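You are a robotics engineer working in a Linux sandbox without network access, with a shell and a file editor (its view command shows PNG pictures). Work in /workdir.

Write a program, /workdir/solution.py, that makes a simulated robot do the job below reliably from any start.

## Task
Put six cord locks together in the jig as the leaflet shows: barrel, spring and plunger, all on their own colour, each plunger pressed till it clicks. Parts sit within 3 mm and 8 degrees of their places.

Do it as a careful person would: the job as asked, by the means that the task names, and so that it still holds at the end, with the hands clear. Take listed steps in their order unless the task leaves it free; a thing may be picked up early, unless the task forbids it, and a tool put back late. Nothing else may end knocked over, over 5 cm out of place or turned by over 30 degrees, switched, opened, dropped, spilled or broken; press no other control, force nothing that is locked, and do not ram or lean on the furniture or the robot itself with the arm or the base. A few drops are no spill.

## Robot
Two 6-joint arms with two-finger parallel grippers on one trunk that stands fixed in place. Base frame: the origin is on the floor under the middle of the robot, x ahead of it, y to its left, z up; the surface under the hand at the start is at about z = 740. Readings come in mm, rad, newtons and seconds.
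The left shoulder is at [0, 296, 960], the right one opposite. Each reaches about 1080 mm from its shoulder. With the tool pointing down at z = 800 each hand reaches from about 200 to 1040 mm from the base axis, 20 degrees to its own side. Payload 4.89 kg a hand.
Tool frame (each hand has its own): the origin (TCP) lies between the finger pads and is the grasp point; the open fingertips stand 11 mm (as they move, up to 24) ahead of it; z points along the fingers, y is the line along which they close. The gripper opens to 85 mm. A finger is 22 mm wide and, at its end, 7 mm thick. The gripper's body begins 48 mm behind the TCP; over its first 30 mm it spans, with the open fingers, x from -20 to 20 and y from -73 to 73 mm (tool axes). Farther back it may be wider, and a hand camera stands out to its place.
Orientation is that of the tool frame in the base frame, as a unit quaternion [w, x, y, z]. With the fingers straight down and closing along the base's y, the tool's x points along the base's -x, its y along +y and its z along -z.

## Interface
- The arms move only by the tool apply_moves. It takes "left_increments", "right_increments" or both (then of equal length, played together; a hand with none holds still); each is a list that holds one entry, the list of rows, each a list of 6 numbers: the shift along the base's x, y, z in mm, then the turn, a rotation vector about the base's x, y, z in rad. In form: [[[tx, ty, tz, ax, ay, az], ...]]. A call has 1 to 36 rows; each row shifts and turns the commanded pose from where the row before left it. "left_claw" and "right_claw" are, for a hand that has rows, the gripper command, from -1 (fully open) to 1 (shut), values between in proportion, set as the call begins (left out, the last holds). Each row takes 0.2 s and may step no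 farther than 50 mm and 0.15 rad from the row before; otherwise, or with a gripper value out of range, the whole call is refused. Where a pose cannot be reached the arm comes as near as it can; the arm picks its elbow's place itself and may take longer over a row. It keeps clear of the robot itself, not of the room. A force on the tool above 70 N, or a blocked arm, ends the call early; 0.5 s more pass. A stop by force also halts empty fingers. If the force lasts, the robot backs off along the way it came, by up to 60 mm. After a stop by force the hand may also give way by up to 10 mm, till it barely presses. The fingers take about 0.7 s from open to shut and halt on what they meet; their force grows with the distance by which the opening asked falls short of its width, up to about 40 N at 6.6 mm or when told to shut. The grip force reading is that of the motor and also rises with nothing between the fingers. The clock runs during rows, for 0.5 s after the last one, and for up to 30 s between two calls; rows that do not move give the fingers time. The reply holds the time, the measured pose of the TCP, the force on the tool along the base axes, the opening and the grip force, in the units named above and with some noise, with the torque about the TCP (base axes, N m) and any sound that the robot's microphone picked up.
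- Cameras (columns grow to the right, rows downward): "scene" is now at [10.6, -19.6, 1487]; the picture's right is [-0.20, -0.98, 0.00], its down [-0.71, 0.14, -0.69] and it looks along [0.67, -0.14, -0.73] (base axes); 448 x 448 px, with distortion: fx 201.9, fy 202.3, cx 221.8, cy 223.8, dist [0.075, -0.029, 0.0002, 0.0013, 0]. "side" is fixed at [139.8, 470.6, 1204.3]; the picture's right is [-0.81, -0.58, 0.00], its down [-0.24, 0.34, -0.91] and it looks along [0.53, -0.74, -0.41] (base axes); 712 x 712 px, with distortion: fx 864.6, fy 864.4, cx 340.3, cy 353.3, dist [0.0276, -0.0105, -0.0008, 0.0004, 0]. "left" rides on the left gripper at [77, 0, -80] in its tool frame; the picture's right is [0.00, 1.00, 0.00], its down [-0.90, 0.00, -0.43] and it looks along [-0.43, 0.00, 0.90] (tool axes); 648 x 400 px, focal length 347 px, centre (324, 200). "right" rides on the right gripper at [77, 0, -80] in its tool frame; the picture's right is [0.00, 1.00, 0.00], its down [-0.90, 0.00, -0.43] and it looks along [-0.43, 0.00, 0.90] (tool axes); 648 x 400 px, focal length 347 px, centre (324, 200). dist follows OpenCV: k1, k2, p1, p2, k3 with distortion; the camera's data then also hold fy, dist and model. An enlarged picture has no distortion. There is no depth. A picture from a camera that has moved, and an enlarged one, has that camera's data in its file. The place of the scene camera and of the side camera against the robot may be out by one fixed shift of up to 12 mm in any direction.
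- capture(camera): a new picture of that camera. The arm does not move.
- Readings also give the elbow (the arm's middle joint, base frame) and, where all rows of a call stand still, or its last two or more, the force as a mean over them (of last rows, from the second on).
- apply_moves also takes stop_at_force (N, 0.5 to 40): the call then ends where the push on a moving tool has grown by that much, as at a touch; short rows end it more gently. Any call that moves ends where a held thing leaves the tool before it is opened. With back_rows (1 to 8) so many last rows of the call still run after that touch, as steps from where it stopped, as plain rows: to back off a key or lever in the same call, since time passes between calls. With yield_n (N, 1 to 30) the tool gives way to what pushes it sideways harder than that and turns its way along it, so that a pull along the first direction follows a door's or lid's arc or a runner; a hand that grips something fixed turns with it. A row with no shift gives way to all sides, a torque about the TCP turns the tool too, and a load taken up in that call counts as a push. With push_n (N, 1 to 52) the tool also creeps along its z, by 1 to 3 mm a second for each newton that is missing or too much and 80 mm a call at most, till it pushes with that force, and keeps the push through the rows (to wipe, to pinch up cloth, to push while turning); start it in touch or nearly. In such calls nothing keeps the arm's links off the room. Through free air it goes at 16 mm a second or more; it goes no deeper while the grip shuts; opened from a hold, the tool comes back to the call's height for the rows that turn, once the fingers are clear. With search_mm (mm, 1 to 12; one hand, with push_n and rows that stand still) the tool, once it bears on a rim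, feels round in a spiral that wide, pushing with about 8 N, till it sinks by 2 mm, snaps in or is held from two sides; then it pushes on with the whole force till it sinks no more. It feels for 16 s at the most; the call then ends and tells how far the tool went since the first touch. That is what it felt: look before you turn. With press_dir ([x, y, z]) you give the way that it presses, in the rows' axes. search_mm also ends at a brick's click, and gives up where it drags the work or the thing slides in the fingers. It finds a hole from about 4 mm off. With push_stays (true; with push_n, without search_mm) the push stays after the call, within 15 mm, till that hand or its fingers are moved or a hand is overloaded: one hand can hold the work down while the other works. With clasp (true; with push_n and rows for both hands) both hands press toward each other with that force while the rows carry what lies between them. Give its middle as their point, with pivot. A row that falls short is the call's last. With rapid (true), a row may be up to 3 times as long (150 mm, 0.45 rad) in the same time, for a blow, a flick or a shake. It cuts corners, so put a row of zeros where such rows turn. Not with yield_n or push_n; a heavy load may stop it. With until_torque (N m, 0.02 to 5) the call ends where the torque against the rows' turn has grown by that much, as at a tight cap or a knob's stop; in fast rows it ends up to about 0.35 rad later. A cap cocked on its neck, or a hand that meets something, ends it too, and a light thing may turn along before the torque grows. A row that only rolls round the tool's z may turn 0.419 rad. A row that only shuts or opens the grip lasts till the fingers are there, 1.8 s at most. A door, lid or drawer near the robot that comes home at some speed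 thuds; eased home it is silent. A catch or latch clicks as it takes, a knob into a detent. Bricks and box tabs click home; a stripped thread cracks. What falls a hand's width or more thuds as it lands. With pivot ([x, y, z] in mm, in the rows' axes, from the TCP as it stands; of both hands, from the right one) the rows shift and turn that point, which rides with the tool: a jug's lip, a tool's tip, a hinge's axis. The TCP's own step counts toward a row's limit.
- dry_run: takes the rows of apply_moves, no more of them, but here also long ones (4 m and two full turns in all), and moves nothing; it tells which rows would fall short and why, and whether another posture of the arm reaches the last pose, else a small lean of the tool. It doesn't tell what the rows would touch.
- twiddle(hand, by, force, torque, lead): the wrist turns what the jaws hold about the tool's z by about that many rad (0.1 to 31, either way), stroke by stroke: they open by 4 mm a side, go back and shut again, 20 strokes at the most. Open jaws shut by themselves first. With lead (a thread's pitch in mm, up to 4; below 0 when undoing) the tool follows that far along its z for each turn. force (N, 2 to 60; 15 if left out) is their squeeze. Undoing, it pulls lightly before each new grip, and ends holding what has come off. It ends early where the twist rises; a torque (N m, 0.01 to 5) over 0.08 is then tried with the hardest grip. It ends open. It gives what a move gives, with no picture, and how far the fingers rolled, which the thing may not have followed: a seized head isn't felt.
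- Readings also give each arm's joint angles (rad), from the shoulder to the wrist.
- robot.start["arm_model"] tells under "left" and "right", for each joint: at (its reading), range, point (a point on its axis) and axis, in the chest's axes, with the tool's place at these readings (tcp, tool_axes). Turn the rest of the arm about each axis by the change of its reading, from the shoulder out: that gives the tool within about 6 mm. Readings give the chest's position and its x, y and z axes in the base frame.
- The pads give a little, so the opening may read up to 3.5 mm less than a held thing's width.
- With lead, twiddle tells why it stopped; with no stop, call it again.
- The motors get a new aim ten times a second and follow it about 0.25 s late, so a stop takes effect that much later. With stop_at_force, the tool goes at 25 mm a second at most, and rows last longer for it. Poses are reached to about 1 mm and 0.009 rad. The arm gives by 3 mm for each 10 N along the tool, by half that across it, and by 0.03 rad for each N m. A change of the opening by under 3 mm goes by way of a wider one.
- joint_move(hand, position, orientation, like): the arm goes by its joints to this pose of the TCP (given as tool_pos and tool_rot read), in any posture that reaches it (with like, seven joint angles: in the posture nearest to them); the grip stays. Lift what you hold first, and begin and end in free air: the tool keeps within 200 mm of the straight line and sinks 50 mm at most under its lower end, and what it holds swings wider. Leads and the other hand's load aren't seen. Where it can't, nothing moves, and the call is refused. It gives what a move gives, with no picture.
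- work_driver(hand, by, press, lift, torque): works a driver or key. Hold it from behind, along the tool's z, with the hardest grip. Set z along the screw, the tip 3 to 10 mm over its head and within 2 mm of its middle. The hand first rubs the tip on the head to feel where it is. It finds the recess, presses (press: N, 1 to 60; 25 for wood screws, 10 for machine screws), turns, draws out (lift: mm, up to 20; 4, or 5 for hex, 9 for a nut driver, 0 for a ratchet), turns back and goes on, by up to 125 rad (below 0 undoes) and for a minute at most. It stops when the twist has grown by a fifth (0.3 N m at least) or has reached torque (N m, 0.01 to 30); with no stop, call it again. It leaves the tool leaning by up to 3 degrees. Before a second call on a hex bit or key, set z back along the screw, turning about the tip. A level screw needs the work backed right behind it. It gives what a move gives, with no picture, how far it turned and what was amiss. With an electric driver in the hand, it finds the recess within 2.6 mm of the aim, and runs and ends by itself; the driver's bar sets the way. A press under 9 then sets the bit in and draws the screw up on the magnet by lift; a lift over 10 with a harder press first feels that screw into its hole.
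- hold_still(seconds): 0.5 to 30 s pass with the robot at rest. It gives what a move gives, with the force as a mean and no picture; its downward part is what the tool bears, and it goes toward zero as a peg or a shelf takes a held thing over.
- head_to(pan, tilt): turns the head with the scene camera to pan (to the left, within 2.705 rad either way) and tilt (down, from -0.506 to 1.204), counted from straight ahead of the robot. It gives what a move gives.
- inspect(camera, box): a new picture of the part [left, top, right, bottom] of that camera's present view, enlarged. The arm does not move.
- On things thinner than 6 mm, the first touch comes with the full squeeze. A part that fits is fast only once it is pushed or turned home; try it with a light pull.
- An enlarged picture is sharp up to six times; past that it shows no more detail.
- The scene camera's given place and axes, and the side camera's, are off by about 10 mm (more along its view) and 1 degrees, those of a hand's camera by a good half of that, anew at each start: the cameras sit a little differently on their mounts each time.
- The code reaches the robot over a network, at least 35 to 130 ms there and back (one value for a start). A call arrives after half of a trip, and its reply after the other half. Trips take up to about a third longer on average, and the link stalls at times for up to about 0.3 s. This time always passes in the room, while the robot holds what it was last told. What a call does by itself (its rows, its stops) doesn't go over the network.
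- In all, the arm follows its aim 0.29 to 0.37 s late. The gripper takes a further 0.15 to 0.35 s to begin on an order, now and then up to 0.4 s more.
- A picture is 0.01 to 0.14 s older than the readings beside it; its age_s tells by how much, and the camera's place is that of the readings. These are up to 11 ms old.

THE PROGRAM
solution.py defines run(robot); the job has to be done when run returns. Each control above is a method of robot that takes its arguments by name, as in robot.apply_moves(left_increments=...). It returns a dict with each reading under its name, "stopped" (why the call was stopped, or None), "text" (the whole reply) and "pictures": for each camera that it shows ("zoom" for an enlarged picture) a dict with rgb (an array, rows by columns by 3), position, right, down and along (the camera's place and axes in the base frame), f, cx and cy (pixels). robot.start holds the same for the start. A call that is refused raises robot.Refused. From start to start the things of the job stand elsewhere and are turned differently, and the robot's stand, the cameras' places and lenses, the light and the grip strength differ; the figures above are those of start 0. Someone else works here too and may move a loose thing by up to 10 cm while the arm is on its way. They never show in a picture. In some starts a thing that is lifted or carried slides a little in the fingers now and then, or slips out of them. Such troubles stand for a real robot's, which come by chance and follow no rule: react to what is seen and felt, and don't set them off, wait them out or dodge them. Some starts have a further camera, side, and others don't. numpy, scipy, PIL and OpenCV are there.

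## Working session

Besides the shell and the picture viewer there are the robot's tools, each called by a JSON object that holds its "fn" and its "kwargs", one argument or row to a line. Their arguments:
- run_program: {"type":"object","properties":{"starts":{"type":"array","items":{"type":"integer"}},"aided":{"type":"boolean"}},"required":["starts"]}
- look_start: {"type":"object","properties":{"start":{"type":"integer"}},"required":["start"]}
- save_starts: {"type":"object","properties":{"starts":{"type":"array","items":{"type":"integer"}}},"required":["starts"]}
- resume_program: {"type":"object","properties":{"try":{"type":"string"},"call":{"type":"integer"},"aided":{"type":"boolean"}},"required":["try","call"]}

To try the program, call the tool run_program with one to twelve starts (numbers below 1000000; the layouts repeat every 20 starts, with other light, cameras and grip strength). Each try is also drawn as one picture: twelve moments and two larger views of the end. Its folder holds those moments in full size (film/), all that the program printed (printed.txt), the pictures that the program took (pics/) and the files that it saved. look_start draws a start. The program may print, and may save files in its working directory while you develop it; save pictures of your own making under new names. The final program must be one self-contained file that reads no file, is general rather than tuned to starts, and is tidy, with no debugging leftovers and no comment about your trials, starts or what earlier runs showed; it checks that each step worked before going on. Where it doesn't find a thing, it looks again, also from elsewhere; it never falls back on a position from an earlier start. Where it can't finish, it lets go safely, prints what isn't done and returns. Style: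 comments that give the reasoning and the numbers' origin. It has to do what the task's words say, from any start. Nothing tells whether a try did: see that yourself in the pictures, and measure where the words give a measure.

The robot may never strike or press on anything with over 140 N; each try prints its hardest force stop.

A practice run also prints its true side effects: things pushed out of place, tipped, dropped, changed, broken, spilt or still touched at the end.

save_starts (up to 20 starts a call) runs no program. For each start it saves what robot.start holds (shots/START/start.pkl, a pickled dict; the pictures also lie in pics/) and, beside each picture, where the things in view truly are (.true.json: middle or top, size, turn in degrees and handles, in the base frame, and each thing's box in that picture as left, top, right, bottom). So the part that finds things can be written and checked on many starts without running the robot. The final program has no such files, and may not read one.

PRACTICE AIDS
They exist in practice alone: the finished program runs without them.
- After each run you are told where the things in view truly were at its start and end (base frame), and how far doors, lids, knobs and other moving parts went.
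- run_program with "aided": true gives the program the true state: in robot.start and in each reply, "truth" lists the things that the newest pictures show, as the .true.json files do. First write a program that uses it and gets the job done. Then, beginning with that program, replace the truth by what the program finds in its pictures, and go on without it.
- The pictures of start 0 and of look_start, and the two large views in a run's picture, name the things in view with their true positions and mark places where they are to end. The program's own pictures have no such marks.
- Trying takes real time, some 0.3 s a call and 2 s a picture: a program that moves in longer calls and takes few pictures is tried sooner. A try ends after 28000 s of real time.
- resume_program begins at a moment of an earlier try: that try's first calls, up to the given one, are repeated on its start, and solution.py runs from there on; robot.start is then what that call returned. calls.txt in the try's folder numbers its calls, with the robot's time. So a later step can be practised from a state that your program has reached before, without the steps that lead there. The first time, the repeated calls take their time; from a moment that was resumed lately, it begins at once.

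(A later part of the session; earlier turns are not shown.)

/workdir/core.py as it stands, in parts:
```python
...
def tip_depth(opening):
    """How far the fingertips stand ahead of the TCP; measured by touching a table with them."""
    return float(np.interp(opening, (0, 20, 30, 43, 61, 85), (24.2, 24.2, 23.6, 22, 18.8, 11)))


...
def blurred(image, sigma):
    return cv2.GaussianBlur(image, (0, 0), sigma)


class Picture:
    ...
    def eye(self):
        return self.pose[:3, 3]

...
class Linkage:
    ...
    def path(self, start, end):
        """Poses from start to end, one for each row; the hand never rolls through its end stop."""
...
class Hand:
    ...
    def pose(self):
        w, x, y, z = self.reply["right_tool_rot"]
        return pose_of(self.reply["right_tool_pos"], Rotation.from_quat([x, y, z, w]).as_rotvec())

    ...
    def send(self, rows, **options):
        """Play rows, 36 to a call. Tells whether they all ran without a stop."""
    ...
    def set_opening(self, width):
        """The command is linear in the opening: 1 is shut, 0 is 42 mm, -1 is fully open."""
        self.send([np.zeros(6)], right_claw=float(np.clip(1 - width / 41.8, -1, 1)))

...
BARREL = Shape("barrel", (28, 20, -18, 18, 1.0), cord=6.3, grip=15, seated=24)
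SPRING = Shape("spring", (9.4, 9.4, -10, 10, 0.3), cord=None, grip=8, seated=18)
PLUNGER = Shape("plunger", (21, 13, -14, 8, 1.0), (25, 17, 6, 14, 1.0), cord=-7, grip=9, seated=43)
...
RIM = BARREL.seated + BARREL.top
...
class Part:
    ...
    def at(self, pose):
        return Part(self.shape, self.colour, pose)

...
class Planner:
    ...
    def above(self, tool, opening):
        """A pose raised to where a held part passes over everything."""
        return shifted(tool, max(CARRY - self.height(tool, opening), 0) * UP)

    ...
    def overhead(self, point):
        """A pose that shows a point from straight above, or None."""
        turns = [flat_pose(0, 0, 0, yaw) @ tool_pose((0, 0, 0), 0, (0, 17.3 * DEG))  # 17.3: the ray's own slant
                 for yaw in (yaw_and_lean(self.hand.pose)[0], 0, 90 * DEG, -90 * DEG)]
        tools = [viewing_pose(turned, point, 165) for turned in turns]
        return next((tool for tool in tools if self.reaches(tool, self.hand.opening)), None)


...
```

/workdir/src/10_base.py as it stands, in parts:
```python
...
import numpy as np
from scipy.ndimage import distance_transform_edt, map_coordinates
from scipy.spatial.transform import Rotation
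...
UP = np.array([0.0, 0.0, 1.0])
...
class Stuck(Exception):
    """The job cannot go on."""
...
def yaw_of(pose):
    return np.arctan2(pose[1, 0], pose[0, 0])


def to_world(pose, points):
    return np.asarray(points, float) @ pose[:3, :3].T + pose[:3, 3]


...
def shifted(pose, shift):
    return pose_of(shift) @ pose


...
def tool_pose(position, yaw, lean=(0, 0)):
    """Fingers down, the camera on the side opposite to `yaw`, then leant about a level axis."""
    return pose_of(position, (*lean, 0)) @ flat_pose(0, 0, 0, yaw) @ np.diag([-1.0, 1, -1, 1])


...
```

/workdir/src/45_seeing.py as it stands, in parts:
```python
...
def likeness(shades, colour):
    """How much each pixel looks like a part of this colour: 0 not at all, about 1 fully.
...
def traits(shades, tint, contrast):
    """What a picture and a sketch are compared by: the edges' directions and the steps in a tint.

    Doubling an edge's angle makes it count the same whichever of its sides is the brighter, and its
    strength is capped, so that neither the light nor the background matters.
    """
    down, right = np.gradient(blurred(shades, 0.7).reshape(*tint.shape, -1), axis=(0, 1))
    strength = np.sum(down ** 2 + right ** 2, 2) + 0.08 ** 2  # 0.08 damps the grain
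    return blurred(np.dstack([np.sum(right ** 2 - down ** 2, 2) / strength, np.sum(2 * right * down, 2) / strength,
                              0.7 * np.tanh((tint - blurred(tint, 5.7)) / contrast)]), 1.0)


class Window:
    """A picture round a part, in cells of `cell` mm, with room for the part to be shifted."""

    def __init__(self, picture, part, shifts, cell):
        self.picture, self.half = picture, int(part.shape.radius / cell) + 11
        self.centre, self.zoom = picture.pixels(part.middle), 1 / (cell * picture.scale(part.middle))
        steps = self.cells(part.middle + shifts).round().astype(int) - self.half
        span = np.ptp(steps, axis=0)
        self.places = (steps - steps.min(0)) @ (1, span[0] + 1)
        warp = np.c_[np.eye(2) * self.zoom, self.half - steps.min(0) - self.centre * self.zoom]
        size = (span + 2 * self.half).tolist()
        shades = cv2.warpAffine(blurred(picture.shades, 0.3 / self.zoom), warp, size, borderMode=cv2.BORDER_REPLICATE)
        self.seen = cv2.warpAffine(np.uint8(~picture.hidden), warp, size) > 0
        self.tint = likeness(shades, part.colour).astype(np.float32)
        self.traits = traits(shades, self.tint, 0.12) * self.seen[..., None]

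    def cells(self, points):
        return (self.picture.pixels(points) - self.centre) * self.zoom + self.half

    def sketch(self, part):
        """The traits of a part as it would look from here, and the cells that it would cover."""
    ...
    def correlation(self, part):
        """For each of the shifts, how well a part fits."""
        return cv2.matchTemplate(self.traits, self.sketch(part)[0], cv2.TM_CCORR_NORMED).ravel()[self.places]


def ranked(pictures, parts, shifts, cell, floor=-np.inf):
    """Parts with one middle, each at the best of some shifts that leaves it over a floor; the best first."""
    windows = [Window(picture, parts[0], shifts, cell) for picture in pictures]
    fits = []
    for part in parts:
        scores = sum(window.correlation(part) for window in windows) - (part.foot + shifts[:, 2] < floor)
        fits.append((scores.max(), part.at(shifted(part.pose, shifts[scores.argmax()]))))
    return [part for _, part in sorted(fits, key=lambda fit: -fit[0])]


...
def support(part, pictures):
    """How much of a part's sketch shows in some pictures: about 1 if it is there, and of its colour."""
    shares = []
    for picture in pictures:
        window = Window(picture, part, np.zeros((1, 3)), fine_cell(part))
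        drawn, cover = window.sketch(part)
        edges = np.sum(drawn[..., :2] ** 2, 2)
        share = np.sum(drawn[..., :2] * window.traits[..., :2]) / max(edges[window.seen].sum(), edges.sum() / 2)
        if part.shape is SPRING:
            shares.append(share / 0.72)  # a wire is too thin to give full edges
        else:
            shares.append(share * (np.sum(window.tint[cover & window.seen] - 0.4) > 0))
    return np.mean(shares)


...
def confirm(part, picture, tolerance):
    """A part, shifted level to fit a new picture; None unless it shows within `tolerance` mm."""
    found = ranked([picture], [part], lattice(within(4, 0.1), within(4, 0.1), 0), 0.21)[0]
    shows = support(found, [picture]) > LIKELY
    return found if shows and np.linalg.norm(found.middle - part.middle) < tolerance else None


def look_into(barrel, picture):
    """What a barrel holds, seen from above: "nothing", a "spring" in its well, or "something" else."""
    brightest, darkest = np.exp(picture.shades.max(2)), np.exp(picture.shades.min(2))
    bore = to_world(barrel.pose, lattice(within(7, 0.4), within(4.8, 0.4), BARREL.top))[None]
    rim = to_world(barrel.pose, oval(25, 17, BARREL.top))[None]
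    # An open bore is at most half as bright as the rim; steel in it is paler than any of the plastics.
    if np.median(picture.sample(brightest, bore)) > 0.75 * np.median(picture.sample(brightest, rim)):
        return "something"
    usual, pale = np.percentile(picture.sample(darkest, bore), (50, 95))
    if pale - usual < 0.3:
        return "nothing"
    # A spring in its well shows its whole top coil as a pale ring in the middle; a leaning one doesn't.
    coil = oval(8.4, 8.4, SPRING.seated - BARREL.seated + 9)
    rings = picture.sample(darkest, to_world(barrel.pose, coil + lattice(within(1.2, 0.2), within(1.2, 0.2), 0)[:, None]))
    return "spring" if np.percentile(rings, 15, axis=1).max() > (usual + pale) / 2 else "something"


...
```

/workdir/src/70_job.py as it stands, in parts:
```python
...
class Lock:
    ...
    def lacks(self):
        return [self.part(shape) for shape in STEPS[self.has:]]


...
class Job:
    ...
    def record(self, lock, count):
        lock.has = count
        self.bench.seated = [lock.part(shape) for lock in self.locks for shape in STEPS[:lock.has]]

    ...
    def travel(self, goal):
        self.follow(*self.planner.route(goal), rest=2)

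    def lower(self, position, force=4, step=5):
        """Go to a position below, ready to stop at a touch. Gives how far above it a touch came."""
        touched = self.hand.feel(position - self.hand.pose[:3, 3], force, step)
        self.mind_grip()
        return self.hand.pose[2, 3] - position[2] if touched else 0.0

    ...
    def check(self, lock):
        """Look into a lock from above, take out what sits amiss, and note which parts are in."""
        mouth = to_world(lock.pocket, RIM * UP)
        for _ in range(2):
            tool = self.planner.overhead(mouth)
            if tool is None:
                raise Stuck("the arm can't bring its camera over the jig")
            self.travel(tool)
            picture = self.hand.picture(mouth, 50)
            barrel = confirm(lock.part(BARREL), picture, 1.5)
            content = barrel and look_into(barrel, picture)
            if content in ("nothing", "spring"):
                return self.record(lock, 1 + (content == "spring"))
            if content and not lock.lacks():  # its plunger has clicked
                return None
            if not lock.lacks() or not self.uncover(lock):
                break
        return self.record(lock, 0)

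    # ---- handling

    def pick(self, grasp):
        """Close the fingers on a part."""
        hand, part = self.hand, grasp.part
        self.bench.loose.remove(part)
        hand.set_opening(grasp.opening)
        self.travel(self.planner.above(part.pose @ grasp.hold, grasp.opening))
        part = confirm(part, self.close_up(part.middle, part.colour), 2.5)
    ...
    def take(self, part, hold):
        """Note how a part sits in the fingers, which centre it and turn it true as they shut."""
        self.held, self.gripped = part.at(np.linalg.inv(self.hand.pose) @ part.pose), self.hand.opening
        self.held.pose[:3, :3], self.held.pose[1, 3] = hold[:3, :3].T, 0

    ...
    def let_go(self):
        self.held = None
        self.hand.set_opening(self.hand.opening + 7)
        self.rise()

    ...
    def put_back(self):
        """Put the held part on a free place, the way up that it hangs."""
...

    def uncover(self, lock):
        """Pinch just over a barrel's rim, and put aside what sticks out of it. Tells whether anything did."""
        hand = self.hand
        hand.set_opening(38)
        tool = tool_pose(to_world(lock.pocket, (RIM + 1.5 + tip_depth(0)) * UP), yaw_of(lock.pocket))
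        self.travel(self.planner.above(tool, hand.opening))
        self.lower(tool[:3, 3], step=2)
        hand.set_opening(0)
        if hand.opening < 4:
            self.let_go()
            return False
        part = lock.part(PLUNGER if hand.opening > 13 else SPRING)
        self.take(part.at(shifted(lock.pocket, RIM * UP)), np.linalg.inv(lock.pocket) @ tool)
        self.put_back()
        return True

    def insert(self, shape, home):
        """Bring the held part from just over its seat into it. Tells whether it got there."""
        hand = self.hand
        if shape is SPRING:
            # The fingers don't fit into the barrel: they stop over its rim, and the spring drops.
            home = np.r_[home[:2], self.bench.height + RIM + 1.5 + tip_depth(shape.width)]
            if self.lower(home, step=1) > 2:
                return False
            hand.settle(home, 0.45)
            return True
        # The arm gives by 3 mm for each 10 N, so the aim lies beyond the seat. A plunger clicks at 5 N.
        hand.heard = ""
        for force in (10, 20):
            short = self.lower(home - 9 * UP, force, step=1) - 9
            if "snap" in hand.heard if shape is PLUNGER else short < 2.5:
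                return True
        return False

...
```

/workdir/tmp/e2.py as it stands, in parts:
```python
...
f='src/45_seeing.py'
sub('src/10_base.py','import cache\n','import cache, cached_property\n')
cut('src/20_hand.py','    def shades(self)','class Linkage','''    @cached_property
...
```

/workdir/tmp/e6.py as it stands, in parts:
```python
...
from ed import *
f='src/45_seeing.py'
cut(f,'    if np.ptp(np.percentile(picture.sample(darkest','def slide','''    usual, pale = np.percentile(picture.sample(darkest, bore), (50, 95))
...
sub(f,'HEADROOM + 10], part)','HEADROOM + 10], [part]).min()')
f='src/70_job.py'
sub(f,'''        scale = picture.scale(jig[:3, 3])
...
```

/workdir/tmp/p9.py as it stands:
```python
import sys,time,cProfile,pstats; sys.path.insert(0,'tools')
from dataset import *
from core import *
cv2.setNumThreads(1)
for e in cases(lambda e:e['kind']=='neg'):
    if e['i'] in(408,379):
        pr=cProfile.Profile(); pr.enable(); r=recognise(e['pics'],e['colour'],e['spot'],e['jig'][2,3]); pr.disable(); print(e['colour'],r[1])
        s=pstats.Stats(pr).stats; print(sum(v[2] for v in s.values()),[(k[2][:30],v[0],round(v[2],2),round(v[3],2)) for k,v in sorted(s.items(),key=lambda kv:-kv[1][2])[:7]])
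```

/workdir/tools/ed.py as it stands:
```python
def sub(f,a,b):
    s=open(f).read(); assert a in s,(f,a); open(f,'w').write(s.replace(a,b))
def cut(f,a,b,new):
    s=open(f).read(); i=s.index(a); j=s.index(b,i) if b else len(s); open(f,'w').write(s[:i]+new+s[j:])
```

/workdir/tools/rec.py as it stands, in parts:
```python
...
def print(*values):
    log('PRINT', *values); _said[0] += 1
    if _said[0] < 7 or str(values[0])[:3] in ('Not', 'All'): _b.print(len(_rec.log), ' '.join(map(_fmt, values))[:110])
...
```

```bash
cd /workdir; cat > tmp/e7.py <<'E'
import sys; sys.path.insert(0,'tools')
from ed import *
f='src/45_seeing.py'
sub('src/10_base.py','from scipy.ndimage','from scipy.fft import irfft2, next_fast_len, rfft2\nfrom scipy.ndimage')
cut(f,'        span = np.ptp(steps','    def cells','''        self.places = tuple((steps - steps.min(0)).T[::-1])
        warp = np.c_[np.eye(2) * self.zoom, self.half - steps.min(0) - self.centre * self.zoom]
        size = [next_fast_len(int(span) + 2 * self.half, True) for span in np.ptp(steps, axis=0)]
        shades = cv2.warpAffine(blurred(picture.shades, 0.3 / self.zoom), warp, size, borderMode=cv2.BORDER_REPLICATE)
        self.seen = cv2.warpAffine(np.uint8(~picture.hidden), warp, size) > 0
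        self.tint = likeness(shades, part.colour).astype(np.float32)
        self.traits = traits(shades, self.tint, 0.12) * self.seen
        self.spectrum = rfft2(self.traits)
        energy = cv2.blur(np.sum(self.traits ** 2, 0), (2 * self.half,) * 2, anchor=(0, 0))
        self.norms = np.sqrt(energy[self.places] + 1e-3)

''')
cut(f,'        return cv2.matchTemplate(self.traits','def ranked','''        drawn, size = self.sketch(part)[0], self.seen.shape
        products = irfft2(np.sum(self.spectrum * rfft2(drawn, size).conj(), 0), size)
        return products[self.places] / (self.norms * np.linalg.norm(drawn) * 2 * self.half)


''')
cut(f,'    return blurred(np.dstack([np.sum(right','class Window','''    layers = (np.sum(right ** 2 - down ** 2, 2) / strength, np.sum(2 * right * down, 2) / strength,
              0.7 * np.tanh((tint - blurred(tint, 5.7)) / contrast))
    return np.array([blurred(layer, 1.0) for layer in layers])


''')
cut(f,'        edges = np.sum(drawn','        if part.shape is SPRING:\n            shares','''        size = np.s_[:len(cover), :len(cover)]
        seen, edges = window.seen[size], np.sum(drawn[:2] ** 2, 0)
        share = np.sum(np.sum(drawn[:2] * window.traits[:2, size[0], size[1]], 0)) / max(edges[seen].sum(), edges.sum() / 2)
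''')
sub(f,'''        size = np.s_[:len(cover), :len(cover)]
        seen, edges = window.seen[size], np.sum(drawn[:2] ** 2, 0)
        share = np.sum(np.sum(drawn[:2] * window.traits[:2, size[0], size[1]], 0)) / max(edges[seen].sum(), edges.sum() / 2)
''','''        size = len(cover)
        seen, edges = window.seen[:size, :size], np.sum(drawn[:2] ** 2, 0)
        share = np.sum(drawn[:2] * window.traits[:2, :size, :size]) / max(edges[seen].sum(), edges.sum() / 2)
''')
sub(f,'window.tint[cover & window.seen]','window.tint[:size, :size][cover & seen]')
sub(f,'pale - usual < 0.3:','pale - usual < 0.26:')
f='src/70_job.py'
cut(f,'        for _ in range(2):\n            tool = self.planner.overhead','    # ---- handling','''        for _ in range(3):
            tool = self.planner.overhead(mouth)
            if tool is None:
                raise Stuck("the arm can't bring its camera over the jig")
            self.travel(tool)
            picture = self.hand.picture(mouth, 50)
            barrel = confirm(lock.part(BARREL), picture, 1.5)
            content = barrel and look_into(barrel, picture)
            if content in ("nothing", "spring"):
                return self.record(lock, 1 + (content == "spring"))
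            if content and not lock.lacks():  # its plunger has clicked
                return None
            if not lock.lacks() or not self.uncover(lock) and not content:
                break
        return self.record(lock, 0)

''')
cut(f,'    def uncover','    def insert','''    def uncover(self, lock):
        """Pinch just over a barrel's rim, and put aside what sticks out of it. Tells whether anything did."""
        hand = self.hand
        hand.set_opening(38)
        tool = tool_pose(to_world(lock.pocket, (RIM + 1.5 + tip_depth(0)) * UP), yaw_of(lock.pocket))
        self.travel(self.planner.above(tool, hand.opening))
        self.lower(tool[:3, 3], step=2)
        hand.set_opening(0)
        if hand.opening < 4:
            self.jog(tool[:3, 3] - 12 * UP)
            return False
        part = lock.part(PLUNGER if hand.opening > 13 else SPRING)
        self.take(part.at(shifted(lock.pocket, RIM * UP)), np.linalg.inv(lock.pocket) @ tool)
        self.put_back()
        return True

    def jog(self, position):
        """Rattle a barrel in its 10 mm deep pocket, so that a spring on the edge of its well drops in."""
        hand = self.hand
        hand.set_opening(34)
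        if not self.lower(position, step=2):
            hand.set_opening(0)
            along = 1.5 * hand.pose[:3, 0]
            hand.send([np.r_[shift, 0, 0, 0] for shift in (5 * UP, along, -2 * along, 2 * along, -2 * along, along)])
        self.let_go()

''')
E
python3 tmp/e7.py; tools/build.sh tools/rec.py; python3 tmp/p9.py; timeout 200 python3 tmp/p3.py "lambda e:e['i'] in (3,4,5,11,21,23,24,26,41,56,59,60,61,0,15,110,371)" 2 d
```

```text
black 0.6693142962455749
6.943911825000001 [('<GaussianBlur>', 10622, 0.98, 0.98), ("<method 'reduce' of 'numpy.ufu", 11435, 0.87, 0.87), ('correlation', 1928, 0.85, 4.81), ('<built-in method scipy.fft._po', 2078, 0.6, 0.6), ('pixels', 12376, 0.26, 0.4), ('gradient', 2094, 0.26, 0.34), ('traits', 2094, 0.23, 1.55)]
steel 0.5631525230407715
5.898812773 [('<built-in method scipy.fft._po', 1598, 1.01, 1.01), ('<GaussianBlur>', 8222, 0.97, 0.97), ('correlation', 1448, 0.59, 4.31), ("<method 'reduce' of 'numpy.ufu", 8573, 0.57, 0.57), ('<polylines>', 1464, 0.45, 0.45), ('<built-in method scipy.fft._po', 1448, 0.34, 0.34), ('traits', 1614, 0.27, 1.75)]
pos 17 [(0.69, 26), (0.72, 21), (0.76, 24), (0.8, 41), (0.8, 110), (0.81, 23), (0.85, 15), (0.85, 60)] med 0.9 neg 0 [] rms [0.43 0.35 0.42 0.94] {'pos': '2.2s'}
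```

{"fn": "run_program", "kwargs": {
  "starts": [40,41,42,43,44,45,46,48,50,51,52,57],
  "aided": true
}}

```text
start 40: the program ran to its end; ended at 877 s after 520 calls; force stops 0; side effects: none; picture: runs/022_start40/film.png
truly, at the start (base frame, mm): lock barrel middle [642.0, -355.0, 758.0], turned -97.0 degrees; barrel spring middle [563.0, -321.0, 750.0], turned 96.0 degrees; lock barrel middle [639.0, -119.0, 758.0], turned 31.0 degrees; barrel spring middle [803.0, -115.0, 750.0], turned -146.0 degrees; lock barrel middle [611.0, 123.0, 758.0], turned -105.0 degrees; barrel spring middle [884.0, -288.0, 750.0], turned 89.0 degrees; lock barrel middle [533.0, -212.0, 758.0], turned 79.0 degrees; barrel spring middle [867.0, -115.0, 750.0], turned 60.0 degrees; lock barrel middle [549.0, -26.0, 758.0], turned 32.0 degrees; barrel spring middle [708.0, -115.0, 750.0], turned 7.0 degrees; lock barrel middle [534.0, -75.0, 758.0], turned 174.0 degrees; barrel spring middle [721.0, -361.0, 750.0], turned -30.0 degrees; oval plunger middle [841.0, -295.0, 754.0], turned 102.0 degrees; oval plunger middle [596.0, -332.0, 754.0], turned 76.0 degrees; oval plunger middle [770.0, -407.0, 758.0], turned 10.0 degrees; oval plunger middle [527.0, -417.0, 754.0], turned -166.0 degrees
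truly, at the end (base frame, mm): lock barrel middle [719.0, -178.0, 764.0], turned -90.0 degrees; barrel spring middle [772.0, -178.0, 758.0], turned 116.0 degrees; lock barrel middle [719.0, -230.0, 764.0], turned 90.0 degrees; barrel spring middle [771.0, -281.0, 758.0], turned -163.0 degrees; lock barrel middle [771.0, -282.0, 764.0], turned -90.0 degrees; barrel spring middle [770.0, -230.0, 758.0], turned 103.0 degrees; lock barrel middle [771.0, -178.0, 764.0], turned 90.0 degrees; barrel spring middle [719.0, -178.0, 758.0], turned 67.0 degrees; lock barrel middle [770.0, -230.0, 764.0], turned 90.0 degrees; barrel spring middle [719.0, -282.0, 758.0], turned 5.0 degrees; lock barrel middle [719.0, -282.0, 764.0], turned 90.0 degrees; barrel spring middle [719.0, -230.0, 758.0], turned -19.0 degrees; oval plunger middle [719.0, -178.0, 783.0], turned 90.0 degrees; oval plunger middle [719.0, -230.0, 783.0], turned 89.0 degrees; oval plunger middle [771.0, -282.0, 783.0], turned 92.0 degrees; oval plunger middle [771.0, -178.0, 783.0], turned -90.0 degrees
521 All six cord locks are put together.

start 41: the program ran to its end; ended at 938 s after 551 calls; force stops 0; side effects: none; picture: runs/022_start41/film.png
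truly, at the start (base frame, mm): lock barrel middle [887.0, 68.0, 758.0], turned 105.0 degrees; barrel spring middle [706.0, -124.0, 750.0], turned 96.0 degrees; lock barrel middle [566.0, -116.0, 758.0], turned 157.0 degrees; barrel spring middle [847.0, -185.0, 750.0], turned 177.0 degrees; lock barrel middle [555.0, -59.0, 758.0], turned 101.0 degrees; barrel spring middle [818.0, -336.0, 750.0], turned -107.0 degrees; lock barrel middle [653.0, -123.0, 758.0], turned 120.0 degrees; barrel spring middle [528.0, -314.0, 750.0], turned 109.0 degrees; lock barrel middle [756.0, -27.0, 762.0], turned 128.0 degrees; barrel spring middle [842.0, 31.0, 750.0], turned -40.0 degrees; lock barrel middle [680.0, -242.0, 758.0], turned -136.0 degrees; barrel spring middle [842.0, -291.0, 750.0], turned 93.0 degrees; oval plunger middle [818.0, -230.0, 754.0], turned -30.0 degrees; oval plunger middle [519.0, -395.0, 754.0], turned -26.0 degrees; oval plunger middle [573.0, -333.0, 754.0], turned 78.0 degrees; oval plunger middle [624.0, -328.0, 754.0], turned 96.0 degrees
truly, at the end (base frame, mm): lock barrel middle [771.0, -178.0, 764.0], turned 90.0 degrees; barrel spring middle [770.0, -282.0, 758.0], turned 123.0 degrees; lock barrel middle [771.0, -230.0, 764.0], turned 90.0 degrees; barrel spring middle [718.0, -282.0, 758.0], turned 162.0 degrees; lock barrel middle [771.0, -282.0, 764.0], turned 91.0 degrees; barrel spring middle [771.0, -231.0, 758.0], turned -116.0 degrees; lock barrel middle [719.0, -178.0, 764.0], turned 89.0 degrees; barrel spring middle [718.0, -178.0, 758.0], turned 115.0 degrees; lock barrel middle [719.0, -230.0, 764.0], turned 91.0 degrees; barrel spring middle [771.0, -179.0, 758.0], turned -67.0 degrees; lock barrel middle [719.0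, -282.0, 764.0], turned -90.0 degrees; barrel spring middle [719.0, -230.0, 758.0], turned 92.0 degrees; oval plunger middle [719.0, -178.0, 783.0], turned -90.0 degrees; oval plunger middle [771.0, -230.0, 783.0], turned -89.0 degrees; oval plunger middle [719.0, -282.0, 783.0], turned 90.0 degrees; oval plunger middle [771.0, -178.0, 783.0], turned 90.0 degrees
552 All six cord locks are put together.

start 42: the program ran to its end; ended at 935 s after 565 calls; force stops 0; side effects: none; picture: runs/022_start42/film.png
truly, at the start (base frame, mm): lock barrel middle [799.0, -39.0, 758.0], turned -105.0 degrees; barrel spring middle [754.0, -339.0, 750.0], turned 45.0 degrees; lock barrel middle [492.0, -92.0, 758.0], turned 168.0 degrees; barrel spring middle [787.0, -127.0, 750.0], turned -40.0 degrees; lock barrel middle [573.0, -108.0, 758.0], turned 177.0 degrees; barrel spring middle [471.0, -189.0, 750.0], turned -100.0 degrees; lock barrel middle [834.0, 82.0, 758.0], turned 70.0 degrees; barrel spring middle [495.0, -395.0, 750.0], turned 115.0 degrees; lock barrel middle [780.0, 69.0, 758.0], turned 31.0 degrees; barrel spring middle [578.0, -324.0, 750.0], turned -27.0 degrees; lock barrel middle [723.0, -10.0, 762.0], turned 156.0 degrees; barrel spring middle [616.0, -138.0, 750.0], turned 133.0 degrees; oval plunger middle [804.0, -223.0, 754.0], turned -165.0 degrees; oval plunger middle [699.0, -340.0, 754.0], turned 93.0 degrees; oval plunger middle [642.0, -333.0, 754.0], turned 170.0 degrees; oval plunger middle [499.0, -334.0, 754.0], turned -43.0 degrees
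truly, at the end (base frame, mm): lock barrel middle [669.0, -178.0, 764.0], turned -90.0 degrees; barrel spring middle [721.0, -282.0, 758.0], turned 64.0 degrees; lock barrel middle [669.0, -230.0, 764.0], turned 89.0 degrees; barrel spring middle [669.0, -231.0, 758.0], turned -22.0 degrees; lock barrel middle [669.0, -282.0, 764.0], turned 90.0 degrees; barrel spring middle [669.0, -178.0, 758.0], turned -89.0 degrees; lock barrel middle [721.0, -178.0, 764.0], turned 90.0 degrees; barrel spring middle [720.0, -178.0, 758.0], turned 137.0 degrees; lock barrel middle [721.0, -230.0, 764.0], turned 90.0 degrees; barrel spring middle [721.0, -230.0, 758.0], turned -42.0 degrees; lock barrel middle [721.0, -282.0, 764.0], turned 90.0 degrees; barrel spring middle [668.0, -281.0, 758.0], turned 141.0 degrees; oval plunger middle [669.0, -178.0, 783.0], turned -90.0 degrees; oval plunger middle [669.0, -230.0, 783.0], turned 89.0 degrees; oval plunger middle [669.0, -282.0, 783.0], turned 90.0 degrees; oval plunger middle [721.0, -178.0, 783.0], turned -92.0 degrees
188 The black barrel has slid in the fingers and is taken afresh.
566 All six cord locks are put together.

start 43: the program ran to its end; ended at 1075 s after 627 calls; force stops 0; side effects: none; picture: runs/022_start43/film.png
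truly, at the start (base frame, mm): lock barrel middle [667.0, 161.0, 758.0], turned -127.0 degrees; barrel spring middle [417.0, -409.0, 750.0], turned 69.0 degrees; lock barrel middle [464.0, 3.0, 758.0], turned -110.0 degrees; barrel spring middle [608.0, -94.0, 750.0], turned -51.0 degrees; lock barrel middle [445.0, -45.0, 758.0], turned -91.0 degrees; barrel spring middle [755.0, -412.0, 750.0], turned 1.0 degrees; lock barrel middle [599.0, 35.0, 762.0], turned -38.0 degrees; barrel spring middle [783.0, -23.0, 750.0], turned 169.0 degrees; lock barrel middle [766.0, -81.0, 758.0], turned 74.0 degrees; barrel spring middle [566.0, -283.0, 750.0], turned -78.0 degrees; lock barrel middle [423.0, -121.0, 758.0], turned -33.0 degrees; barrel spring middle [425.0, -328.0, 750.0], turned 49.0 degrees; oval plunger middle [741.0, -292.0, 754.0], turned 158.0 degrees; oval plunger middle [497.0, -527.0, 754.0], turned 177.0 degrees; oval plunger middle [419.0, -452.0, 754.0], turned -125.0 degrees; oval plunger middle [583.0, -247.0, 754.0], turned 65.0 degrees
truly, at the end (base frame, mm): lock barrel middle [671.0, -128.0, 764.0], turned -92.0 degrees; barrel spring middle [619.0, -128.0, 758.0], turned 46.0 degrees; lock barrel middle [671.0, -180.0, 764.0], turned -92.0 degrees; barrel spring middle [619.0, -231.0, 758.0], turned -47.0 degrees; lock barrel middle [671.0, -232.0, 764.0], turned -90.0 degrees; barrel spring middle [671.0, -127.0, 758.0], turned 8.0 degrees; lock barrel middle [619.0, -128.0, 764.0], turned -91.0 degrees; barrel spring middle [619.0, -179.0, 758.0], turned 161.0 degrees; lock barrel middle [619.0, -180.0, 764.0], turned 90.0 degrees; barrel spring middle [670.0, -232.0, 758.0], turned -74.0 degrees; lock barrel middle [619.0, -232.0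, 764.0], turned -90.0 degrees; barrel spring middle [671.0, -180.0, 758.0], turned 67.0 degrees; oval plunger middle [671.0, -128.0, 783.0], turned 90.0 degrees; oval plunger middle [671.0, -180.0, 783.0], turned 90.0 degrees; oval plunger middle [671.0, -232.0, 783.0], turned -90.0 degrees; oval plunger middle [619.0, -128.0, 783.0], turned 89.0 degrees
168 Looking again, as the black barrel is not in the fingers.
628 All six cord locks are put together.

start 44: the program ran to its end; ended at 978 s after 582 calls; force stops 0; side effects: none; picture: runs/022_start44/film.png
truly, at the start (base frame, mm): lock barrel middle [488.0, 163.0, 758.0], turned -56.0 degrees; barrel spring middle [757.0, -171.0, 750.0], turned -102.0 degrees; lock barrel middle [475.0, 16.0, 758.0], turned -112.0 degrees; barrel spring middle [673.0, -95.0, 750.0], turned -163.0 degrees; lock barrel middle [466.0, -61.0, 758.0], turned 10.0 degrees; barrel spring middle [770.0, -390.0, 750.0], turned -37.0 degrees; lock barrel middle [624.0, 163.0, 758.0], turned 111.0 degrees; barrel spring middle [545.0, -280.0, 750.0], turned -39.0 degrees; lock barrel middle [416.0, -88.0, 758.0], turned -90.0 degrees; barrel spring middle [687.0, -284.0, 750.0], turned 124.0 degrees; lock barrel middle [780.0, -217.0, 758.0], turned -178.0 degrees; barrel spring middle [464.0, -360.0, 750.0], turned 135.0 degrees; oval plunger middle [427.0, -349.0, 754.0], turned 142.0 degrees; oval plunger middle [731.0, -269.0, 754.0], turned 48.0 degrees; oval plunger middle [532.0, -383.0, 758.0], turned -101.0 degrees; oval plunger middle [427.0, -244.0, 754.0], turned 103.0 degrees
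truly, at the end (base frame, mm): lock barrel middle [671.0, -128.0, 764.0], turned -91.0 degrees; barrel spring middle [671.0, -232.0, 758.0], turned -109.0 degrees; lock barrel middle [671.0, -180.0, 764.0], turned -92.0 degrees; barrel spring middle [619.0, -180.0, 758.0], turned -175.0 degrees; lock barrel middle [671.0, -232.0, 764.0], turned 91.0 degrees; barrel spring middle [619.0, -128.0, 758.0], turned -20.0 degrees; lock barrel middle [619.0, -128.0, 764.0], turned 90.0 degrees; barrel spring middle [672.0, -180.0, 758.0], turned -65.0 degrees; lock barrel middle [619.0, -180.0, 764.0], turned -90.0 degrees; barrel spring middle [620.0, -232.0, 758.0], turned 133.0 degrees; lock barrel middle [619.0, -232.0, 764.0], turned -90.0 degrees; barrel spring middle [671.0, -127.0, 758.0], turned 127.0 degrees; oval plunger middle [671.0, -128.0, 783.0], turned 89.0 degrees; oval plunger middle [619.0, -180.0, 783.0], turned 90.0 degrees; oval plunger middle [619.0, -232.0, 783.0], turned -90.0 degrees; oval plunger middle [619.0, -128.0, 783.0], turned 90.0 degrees
278 The steel spring has slid in the fingers and is taken afresh.
583 All six cord locks are put together.

start 45: the program ran to its end; ended at 946 s after 552 calls; force stops 0; side effects: none; picture: runs/022_start45/film.png
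truly, at the start (base frame, mm): lock barrel middle [560.0, -285.0, 758.0], turned 162.0 degrees; barrel spring middle [540.0, -79.0, 750.0], turned -140.0 degrees; lock barrel middle [485.0, 30.0, 758.0], turned -31.0 degrees; barrel spring middle [485.0, -343.0, 750.0], turned 117.0 degrees; lock barrel middle [603.0, -11.0, 762.0], turned 12.0 degrees; barrel spring middle [729.0, -158.0, 750.0], turned 166.0 degrees; lock barrel middle [661.0, 156.0, 758.0], turned -80.0 degrees; barrel spring middle [751.0, -94.0, 750.0], turned -134.0 degrees; lock barrel middle [468.0, -48.0, 758.0], turned 113.0 degrees; barrel spring middle [562.0, -246.0, 750.0], turned -95.0 degrees; lock barrel middle [706.0, -87.0, 758.0], turned 13.0 degrees; barrel spring middle [468.0, -311.0, 750.0], turned 77.0 degrees; oval plunger middle [639.0, -298.0, 754.0], turned 85.0 degrees; oval plunger middle [568.0, -521.0, 754.0], turned 177.0 degrees; oval plunger middle [774.0, -212.0, 754.0], turned -19.0 degrees; oval plunger middle [464.0, -394.0, 754.0], turned -137.0 degrees
truly, at the end (base frame, mm): lock barrel middle [619.0, -128.0, 764.0], turned 90.0 degrees; barrel spring middle [672.0, -181.0, 758.0], turned -136.0 degrees; lock barrel middle [671.0, -180.0, 764.0], turned -91.0 degrees; barrel spring middle [671.0, -127.0, 758.0], turned 85.0 degrees; lock barrel middle [671.0, -232.0, 764.0], turned 89.0 degrees; barrel spring middle [619.0, -232.0, 758.0], turned 172.0 degrees; lock barrel middle [671.0, -128.0, 764.0], turned -88.0 degrees; barrel spring middle [619.0, -179.0, 758.0], turned -122.0 degrees; lock barrel middle [619.0, -180.0, 764.0], turned 90.0 degrees; barrel spring middle [671.0, -232.0, 758.0], turned -117.0 degrees; lock barrel middle [619.0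, -232.0, 764.0], turned 89.0 degrees; barrel spring middle [619.0, -128.0, 758.0], turned 88.0 degrees; oval plunger middle [619.0, -128.0, 783.0], turned 91.0 degrees; oval plunger middle [671.0, -180.0, 783.0], turned 91.0 degrees; oval plunger middle [619.0, -232.0, 783.0], turned -90.0 degrees; oval plunger middle [671.0, -128.0, 783.0], turned -89.0 degrees
150 Looking again, as the black barrel is not in the fingers.
553 All six cord locks are put together.

start 46: the program ran to its end; ended at 1191 s after 606 calls; force stops 0; side effects: none; picture: runs/022_start46/film.png
truly, at the start (base frame, mm): lock barrel middle [847.0, 16.0, 758.0], turned 22.0 degrees; barrel spring middle [872.0, -291.0, 750.0], turned 112.0 degrees; lock barrel middle [661.0, -166.0, 758.0], turned 57.0 degrees; barrel spring middle [527.0, -231.0, 750.0], turned 114.0 degrees; lock barrel middle [676.0, -107.0, 762.0], turned 150.0 degrees; barrel spring middle [841.0, -192.0, 750.0], turned -152.0 degrees; lock barrel middle [608.0, 71.0, 758.0], turned 167.0 degrees; barrel spring middle [706.0, -384.0, 750.0], turned 38.0 degrees; lock barrel middle [677.0, -319.0, 758.0], turned -10.0 degrees; barrel spring middle [827.0, -360.0, 750.0], turned 177.0 degrees; lock barrel middle [823.0, 65.0, 758.0], turned -10.0 degrees; barrel spring middle [591.0, -411.0, 750.0], turned 49.0 degrees; oval plunger middle [802.0, -453.0, 758.0], turned -149.0 degrees; oval plunger middle [576.0, -519.0, 754.0], turned 105.0 degrees; oval plunger middle [727.0, -518.0, 758.0], turned -154.0 degrees; oval plunger middle [865.0, -549.0, 754.0], turned 140.0 degrees
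truly, at the end (base frame, mm): lock barrel middle [719.0, -228.0, 764.0], turned 91.0 degrees; barrel spring middle [719.0, -280.0, 758.0], turned 117.0 degrees; lock barrel middle [771.0, -280.0, 764.0], turned 90.0 degrees; barrel spring middle [771.0, -228.0, 758.0], turned 105.0 degrees; lock barrel middle [719.0, -332.0, 764.0], turned 91.0 degrees; barrel spring middle [770.0, -280.0, 758.0], turned -160.0 degrees; lock barrel middle [771.0, -228.0, 764.0], turned 91.0 degrees; barrel spring middle [719.0, -331.0, 758.0], turned 68.0 degrees; lock barrel middle [719.0, -281.0, 764.0], turned -89.0 degrees; barrel spring middle [771.0, -332.0, 758.0], turned 168.0 degrees; lock barrel middle [770.0, -332.0, 764.0], turned -89.0 degrees; barrel spring middle [719.0, -228.0, 758.0], turned 40.0 degrees; oval plunger middle [719.0, -228.0, 783.0], turned -89.0 degrees; oval plunger middle [719.0, -281.0, 783.0], turned 90.0 degrees; oval plunger middle [719.0, -332.0, 783.0], turned -91.0 degrees; oval plunger middle [771.0, -228.0, 783.0], turned 90.0 degrees
177 Looking again, as the black barrel is not in the fingers.
607 All six cord locks are put together.

start 48: the program ran to its end; ended at 1211 s after 683 calls; force stops 0; side effects: none; picture: runs/022_start48/film.png
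truly, at the start (base frame, mm): lock barrel middle [577.0, -70.0, 758.0], turned -25.0 degrees; barrel spring middle [426.0, -249.0, 750.0], turned 163.0 degrees; lock barrel middle [494.0, -89.0, 758.0], turned 165.0 degrees; barrel spring middle [760.0, -271.0, 750.0], turned 36.0 degrees; lock barrel middle [457.0, -7.0, 758.0], turned 125.0 degrees; barrel spring middle [756.0, -441.0, 750.0], turned 82.0 degrees; lock barrel middle [422.0, -204.0, 758.0], turned -82.0 degrees; barrel spring middle [752.0, -230.0, 750.0], turned -57.0 degrees; lock barrel middle [647.0, 22.0, 762.0], turned 126.0 degrees; barrel spring middle [737.0, -172.0, 750.0], turned 139.0 degrees; lock barrel middle [647.0, 68.0, 762.0], turned -90.0 degrees; barrel spring middle [571.0, -207.0, 745.0], turned -54.0 degrees; oval plunger middle [561.0, -419.0, 758.0], turned -31.0 degrees; oval plunger middle [709.0, -415.0, 758.0], turned -89.0 degrees; oval plunger middle [511.0, -532.0, 754.0], turned 149.0 degrees; oval plunger middle [439.0, -345.0, 754.0], turned -5.0 degrees
truly, at the end (base frame, mm): lock barrel middle [619.0, -128.0, 764.0], turned -90.0 degrees; barrel spring middle [672.0, -180.0, 758.0], turned -179.0 degrees; lock barrel middle [619.0, -180.0, 764.0], turned 90.0 degrees; barrel spring middle [620.0, -180.0, 758.0], turned 48.0 degrees; lock barrel middle [671.0, -232.0, 764.0], turned 90.0 degrees; barrel spring middle [619.0, -129.0, 758.0], turned 66.0 degrees; lock barrel middle [671.0, -128.0, 764.0], turned -90.0 degrees; barrel spring middle [671.0, -233.0, 758.0], turned -59.0 degrees; lock barrel middle [671.0, -180.0, 764.0], turned 90.0 degrees; barrel spring middle [619.0, -232.0, 758.0], turned 152.0 degrees; lock barrel middle [619.0,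 -232.0, 764.0], turned -91.0 degrees; barrel spring middle [671.0, -128.0, 758.0], turned 25.0 degrees; oval plunger middle [671.0, -128.0, 783.0], turned -91.0 degrees; oval plunger middle [671.0, -180.0, 783.0], turned -90.0 degrees; oval plunger middle [671.0, -232.0, 783.0], turned 90.0 degrees; oval plunger middle [619.0, -128.0, 783.0], turned -90.0 degrees
176 Looking again, as the black barrel is not in the fingers.
684 All six cord locks are put together.

start 50: the program ran to its end; ended at 968 s after 577 calls; force stops 0; side effects: none; picture: runs/022_start50/film.png
truly, at the start (base frame, mm): lock barrel middle [674.0, -281.0, 758.0], turned -6.0 degrees; barrel spring middle [570.0, -359.0, 750.0], turned -147.0 degrees; lock barrel middle [687.0, 95.0, 758.0], turned 81.0 degrees; barrel spring middle [747.0, -139.0, 754.0], turned -158.0 degrees; lock barrel middle [858.0, 74.0, 758.0], turned -77.0 degrees; barrel spring middle [878.0, -268.0, 750.0], turned -62.0 degrees; lock barrel middle [902.0, 119.0, 758.0], turned -90.0 degrees; barrel spring middle [535.0, -342.0, 750.0], turned -23.0 degrees; lock barrel middle [868.0, -173.0, 758.0], turned 33.0 degrees; barrel spring middle [664.0, -132.0, 750.0], turned 19.0 degrees; lock barrel middle [553.0, -112.0, 758.0], turned 59.0 degrees; barrel spring middle [581.0, -577.0, 750.0], turned -38.0 degrees; oval plunger middle [681.0, -223.0, 754.0], turned 168.0 degrees; oval plunger middle [826.0, -318.0, 754.0], turned 125.0 degrees; oval plunger middle [848.0, -387.0, 754.0], turned -20.0 degrees; oval plunger middle [835.0, -273.0, 754.0], turned -33.0 degrees
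truly, at the end (base frame, mm): lock barrel middle [719.0, -178.0, 764.0], turned -90.0 degrees; barrel spring middle [770.0, -231.0, 758.0], turned -169.0 degrees; lock barrel middle [771.0, -230.0, 764.0], turned 90.0 degrees; barrel spring middle [718.0, -282.0, 758.0], turned -160.0 degrees; lock barrel middle [771.0, -282.0, 764.0], turned -90.0 degrees; barrel spring middle [719.0, -230.0, 758.0], turned -43.0 degrees; lock barrel middle [771.0, -178.0, 764.0], turned -90.0 degrees; barrel spring middle [718.0, -178.0, 758.0], turned -14.0 degrees; lock barrel middle [719.0, -231.0, 764.0], turned 90.0 degrees; barrel spring middle [771.0, -283.0, 758.0], turned 42.0 degrees; lock barrel middle [719.0, -282.0, 764.0], turned 90.0 degrees; barrel spring middle [771.0, -178.0, 758.0], turned -18.0 degrees; oval plunger middle [719.0, -178.0, 783.0], turned 90.0 degrees; oval plunger middle [719.0, -231.0, 783.0], turned 90.0 degrees; oval plunger middle [771.0, -282.0, 783.0], turned -90.0 degrees; oval plunger middle [771.0, -178.0, 783.0], turned -89.0 degrees
578 All six cord locks are put together.

start 51: the program ran to its end; ended at 1149 s after 658 calls; force stops 0; side effects: none; picture: runs/022_start51/film.png
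truly, at the start (base frame, mm): lock barrel middle [225.0, -187.0, 758.0], turned -120.0 degrees; barrel spring middle [407.0, -101.0, 750.0], turned -160.0 degrees; lock barrel middle [226.0, -49.0, 758.0], turned -173.0 degrees; barrel spring middle [531.0, -213.0, 750.0], turned 37.0 degrees; lock barrel middle [458.0, -85.0, 758.0], turned 43.0 degrees; barrel spring middle [475.0, -277.0, 756.0], turned -28.0 degrees; lock barrel middle [579.0, -203.0, 758.0], turned 80.0 degrees; barrel spring middle [270.0, -392.0, 750.0], turned 87.0 degrees; lock barrel middle [569.0, -268.0, 758.0], turned -99.0 degrees; barrel spring middle [416.0, -337.0, 750.0], turned 61.0 degrees; lock barrel middle [366.0, -25.0, 762.0], turned 26.0 degrees; barrel spring middle [311.0, -128.0, 750.0], turned -100.0 degrees; oval plunger middle [552.0, -106.0, 754.0], turned -13.0 degrees; oval plunger middle [592.0, -513.0, 754.0], turned 138.0 degrees; oval plunger middle [569.0, -578.0, 754.0], turned -80.0 degrees; oval plunger middle [336.0, -337.0, 754.0], turned 172.0 degrees
truly, at the end (base frame, mm): lock barrel middle [471.0, -178.0, 764.0], turned -90.0 degrees; barrel spring middle [419.0, -230.0, 758.0], turned -162.0 degrees; lock barrel middle [471.0, -230.0, 764.0], turned -90.0 degrees; barrel spring middle [419.0, -282.0, 758.0], turned 8.0 degrees; lock barrel middle [419.0, -282.0, 764.0], turned 90.0 degrees; barrel spring middle [471.0, -230.0, 758.0], turned -15.0 degrees; lock barrel middle [419.0, -178.0, 764.0], turned 90.0 degrees; barrel spring middle [471.0, -178.0, 758.0], turned 130.0 degrees; lock barrel middle [419.0, -230.0, 764.0], turned -90.0 degrees; barrel spring middle [471.0, -282.0, 758.0], turned 84.0 degrees; lock barrel middle [471.0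, -282.0, 764.0], turned 90.0 degrees; barrel spring middle [419.0, -177.0, 758.0], turned -94.0 degrees; oval plunger middle [419.0, -178.0, 783.0], turned -90.0 degrees; oval plunger middle [471.0, -230.0, 783.0], turned 90.0 degrees; oval plunger middle [471.0, -282.0, 783.0], turned -90.0 degrees; oval plunger middle [471.0, -178.0, 783.0], turned 90.0 degrees
444 Looking again, as the black plunger is not in the fingers.
659 All six cord locks are put together.

start 52: the program ran to its end; ended at 1067 s after 585 calls; force stops 0; side effects: none; picture: runs/022_start52/film.png
truly, at the start (base frame, mm): lock barrel middle [836.0, -186.0, 758.0], turned -34.0 degrees; barrel spring middle [664.0, -297.0, 750.0], turned 159.0 degrees; lock barrel middle [716.0, -77.0, 762.0], turned -33.0 degrees; barrel spring middle [583.0, -191.0, 750.0], turned 134.0 degrees; lock barrel middle [645.0, -87.0, 762.0], turned -79.0 degrees; barrel spring middle [663.0, -174.0, 750.0], turned -114.0 degrees; lock barrel middle [535.0, -126.0, 758.0], turned 49.0 degrees; barrel spring middle [574.0, -140.0, 750.0], turned 165.0 degrees; lock barrel middle [623.0, 81.0, 758.0], turned -98.0 degrees; barrel spring middle [623.0, -389.0, 750.0], turned -151.0 degrees; lock barrel middle [541.0, -354.0, 758.0], turned 30.0 degrees; barrel spring middle [518.0, -393.0, 750.0], turned 172.0 degrees; oval plunger middle [588.0, -387.0, 754.0], turned -91.0 degrees; oval plunger middle [524.0, -446.0, 754.0], turned -10.0 degrees; oval plunger middle [528.0, -245.0, 754.0], turned -10.0 degrees; oval plunger middle [541.0, -294.0, 754.0], turned -149.0 degrees
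truly, at the end (base frame, mm): lock barrel middle [719.0, -228.0, 764.0], turned -89.0 degrees; barrel spring middle [719.0, -331.0, 758.0], turned 133.0 degrees; lock barrel middle [719.0, -281.0, 764.0], turned -90.0 degrees; barrel spring middle [770.0, -280.0, 758.0], turned 146.0 degrees; lock barrel middle [771.0, -333.0, 764.0], turned -90.0 degrees; barrel spring middle [771.0, -333.0, 758.0], turned -127.0 degrees; lock barrel middle [771.0, -228.0, 764.0], turned 90.0 degrees; barrel spring middle [719.0, -228.0, 758.0], turned 163.0 degrees; lock barrel middle [771.0, -281.0, 764.0], turned -90.0 degrees; barrel spring middle [719.0, -281.0, 758.0], turned 175.0 degrees; lock barrel middle [719.0, -332.0, 764.0], turned 89.0 degrees; barrel spring middle [771.0, -228.0, 758.0], turned -173.0 degrees; oval plunger middle [719.0, -228.0, 783.0], turned -90.0 degrees; oval plunger middle [771.0, -281.0, 783.0], turned -91.0 degrees; oval plunger middle [771.0, -333.0, 783.0], turned -90.0 degrees; oval plunger middle [771.0, -228.0, 783.0], turned -91.0 degrees
586 All six cord locks are put together.

start 57: the program ran to its end; ended at 935 s after 543 calls; force stops 0; side effects: none; picture: runs/022_start57/film.png
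truly, at the start (base frame, mm): lock barrel middle [747.0, -46.0, 762.0], turned -50.0 degrees; barrel spring middle [504.0, -440.0, 750.0], turned 45.0 degrees; lock barrel middle [465.0, -279.0, 758.0], turned -140.0 degrees; barrel spring middle [812.0, -311.0, 750.0], turned -37.0 degrees; lock barrel middle [619.0, -164.0, 758.0], turned 128.0 degrees; barrel spring middle [476.0, -341.0, 750.0], turned 155.0 degrees; lock barrel middle [750.0, 1.0, 762.0], turned -5.0 degrees; barrel spring middle [566.0, -383.0, 750.0], turned -43.0 degrees; lock barrel middle [716.0, 69.0, 758.0], turned -89.0 degrees; barrel spring middle [476.0, -221.0, 750.0], turned 98.0 degrees; lock barrel middle [600.0, -100.0, 762.0], turned -51.0 degrees; barrel spring middle [771.0, -294.0, 750.0], turned 16.0 degrees; oval plunger middle [518.0, -384.0, 754.0], turned -50.0 degrees; oval plunger middle [673.0, -412.0, 754.0], turned 139.0 degrees; oval plunger middle [787.0, -394.0, 754.0], turned -17.0 degrees; oval plunger middle [660.0, -461.0, 758.0], turned 169.0 degrees
truly, at the end (base frame, mm): lock barrel middle [669.0, -228.0, 764.0], turned -89.0 degrees; barrel spring middle [721.0, -228.0, 758.0], turned 48.0 degrees; lock barrel middle [669.0, -280.0, 764.0], turned -90.0 degrees; barrel spring middle [721.0, -332.0, 758.0], turned -61.0 degrees; lock barrel middle [669.0, -332.0, 764.0], turned 90.0 degrees; barrel spring middle [670.0, -227.0, 758.0], turned 135.0 degrees; lock barrel middle [721.0, -228.0, 764.0], turned -89.0 degrees; lock barrel middle [721.0, -280.0, 764.0], turned -92.0 degrees; barrel spring middle [721.0, -279.0, 758.0], turned 102.0 degrees; lock barrel middle [721.0, -332.0, 764.0], turned -90.0 degrees; barrel spring middle [670.0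, -332.0, 758.0], turned 4.0 degrees; oval plunger middle [721.0, -228.0, 783.0], turned -90.0 degrees; oval plunger middle [669.0, -280.0, 783.0], turned 90.0 degrees; oval plunger middle [721.0, -332.0, 783.0], turned -89.0 degrees; oval plunger middle [669.0, -228.0, 783.0], turned 90.0 degrees; oval plunger middle [721.0, -280.0, 783.0], turned -89.0 degrees
258 The red barrel has slid in the fingers and is taken afresh.
544 All six cord locks are put together.
```

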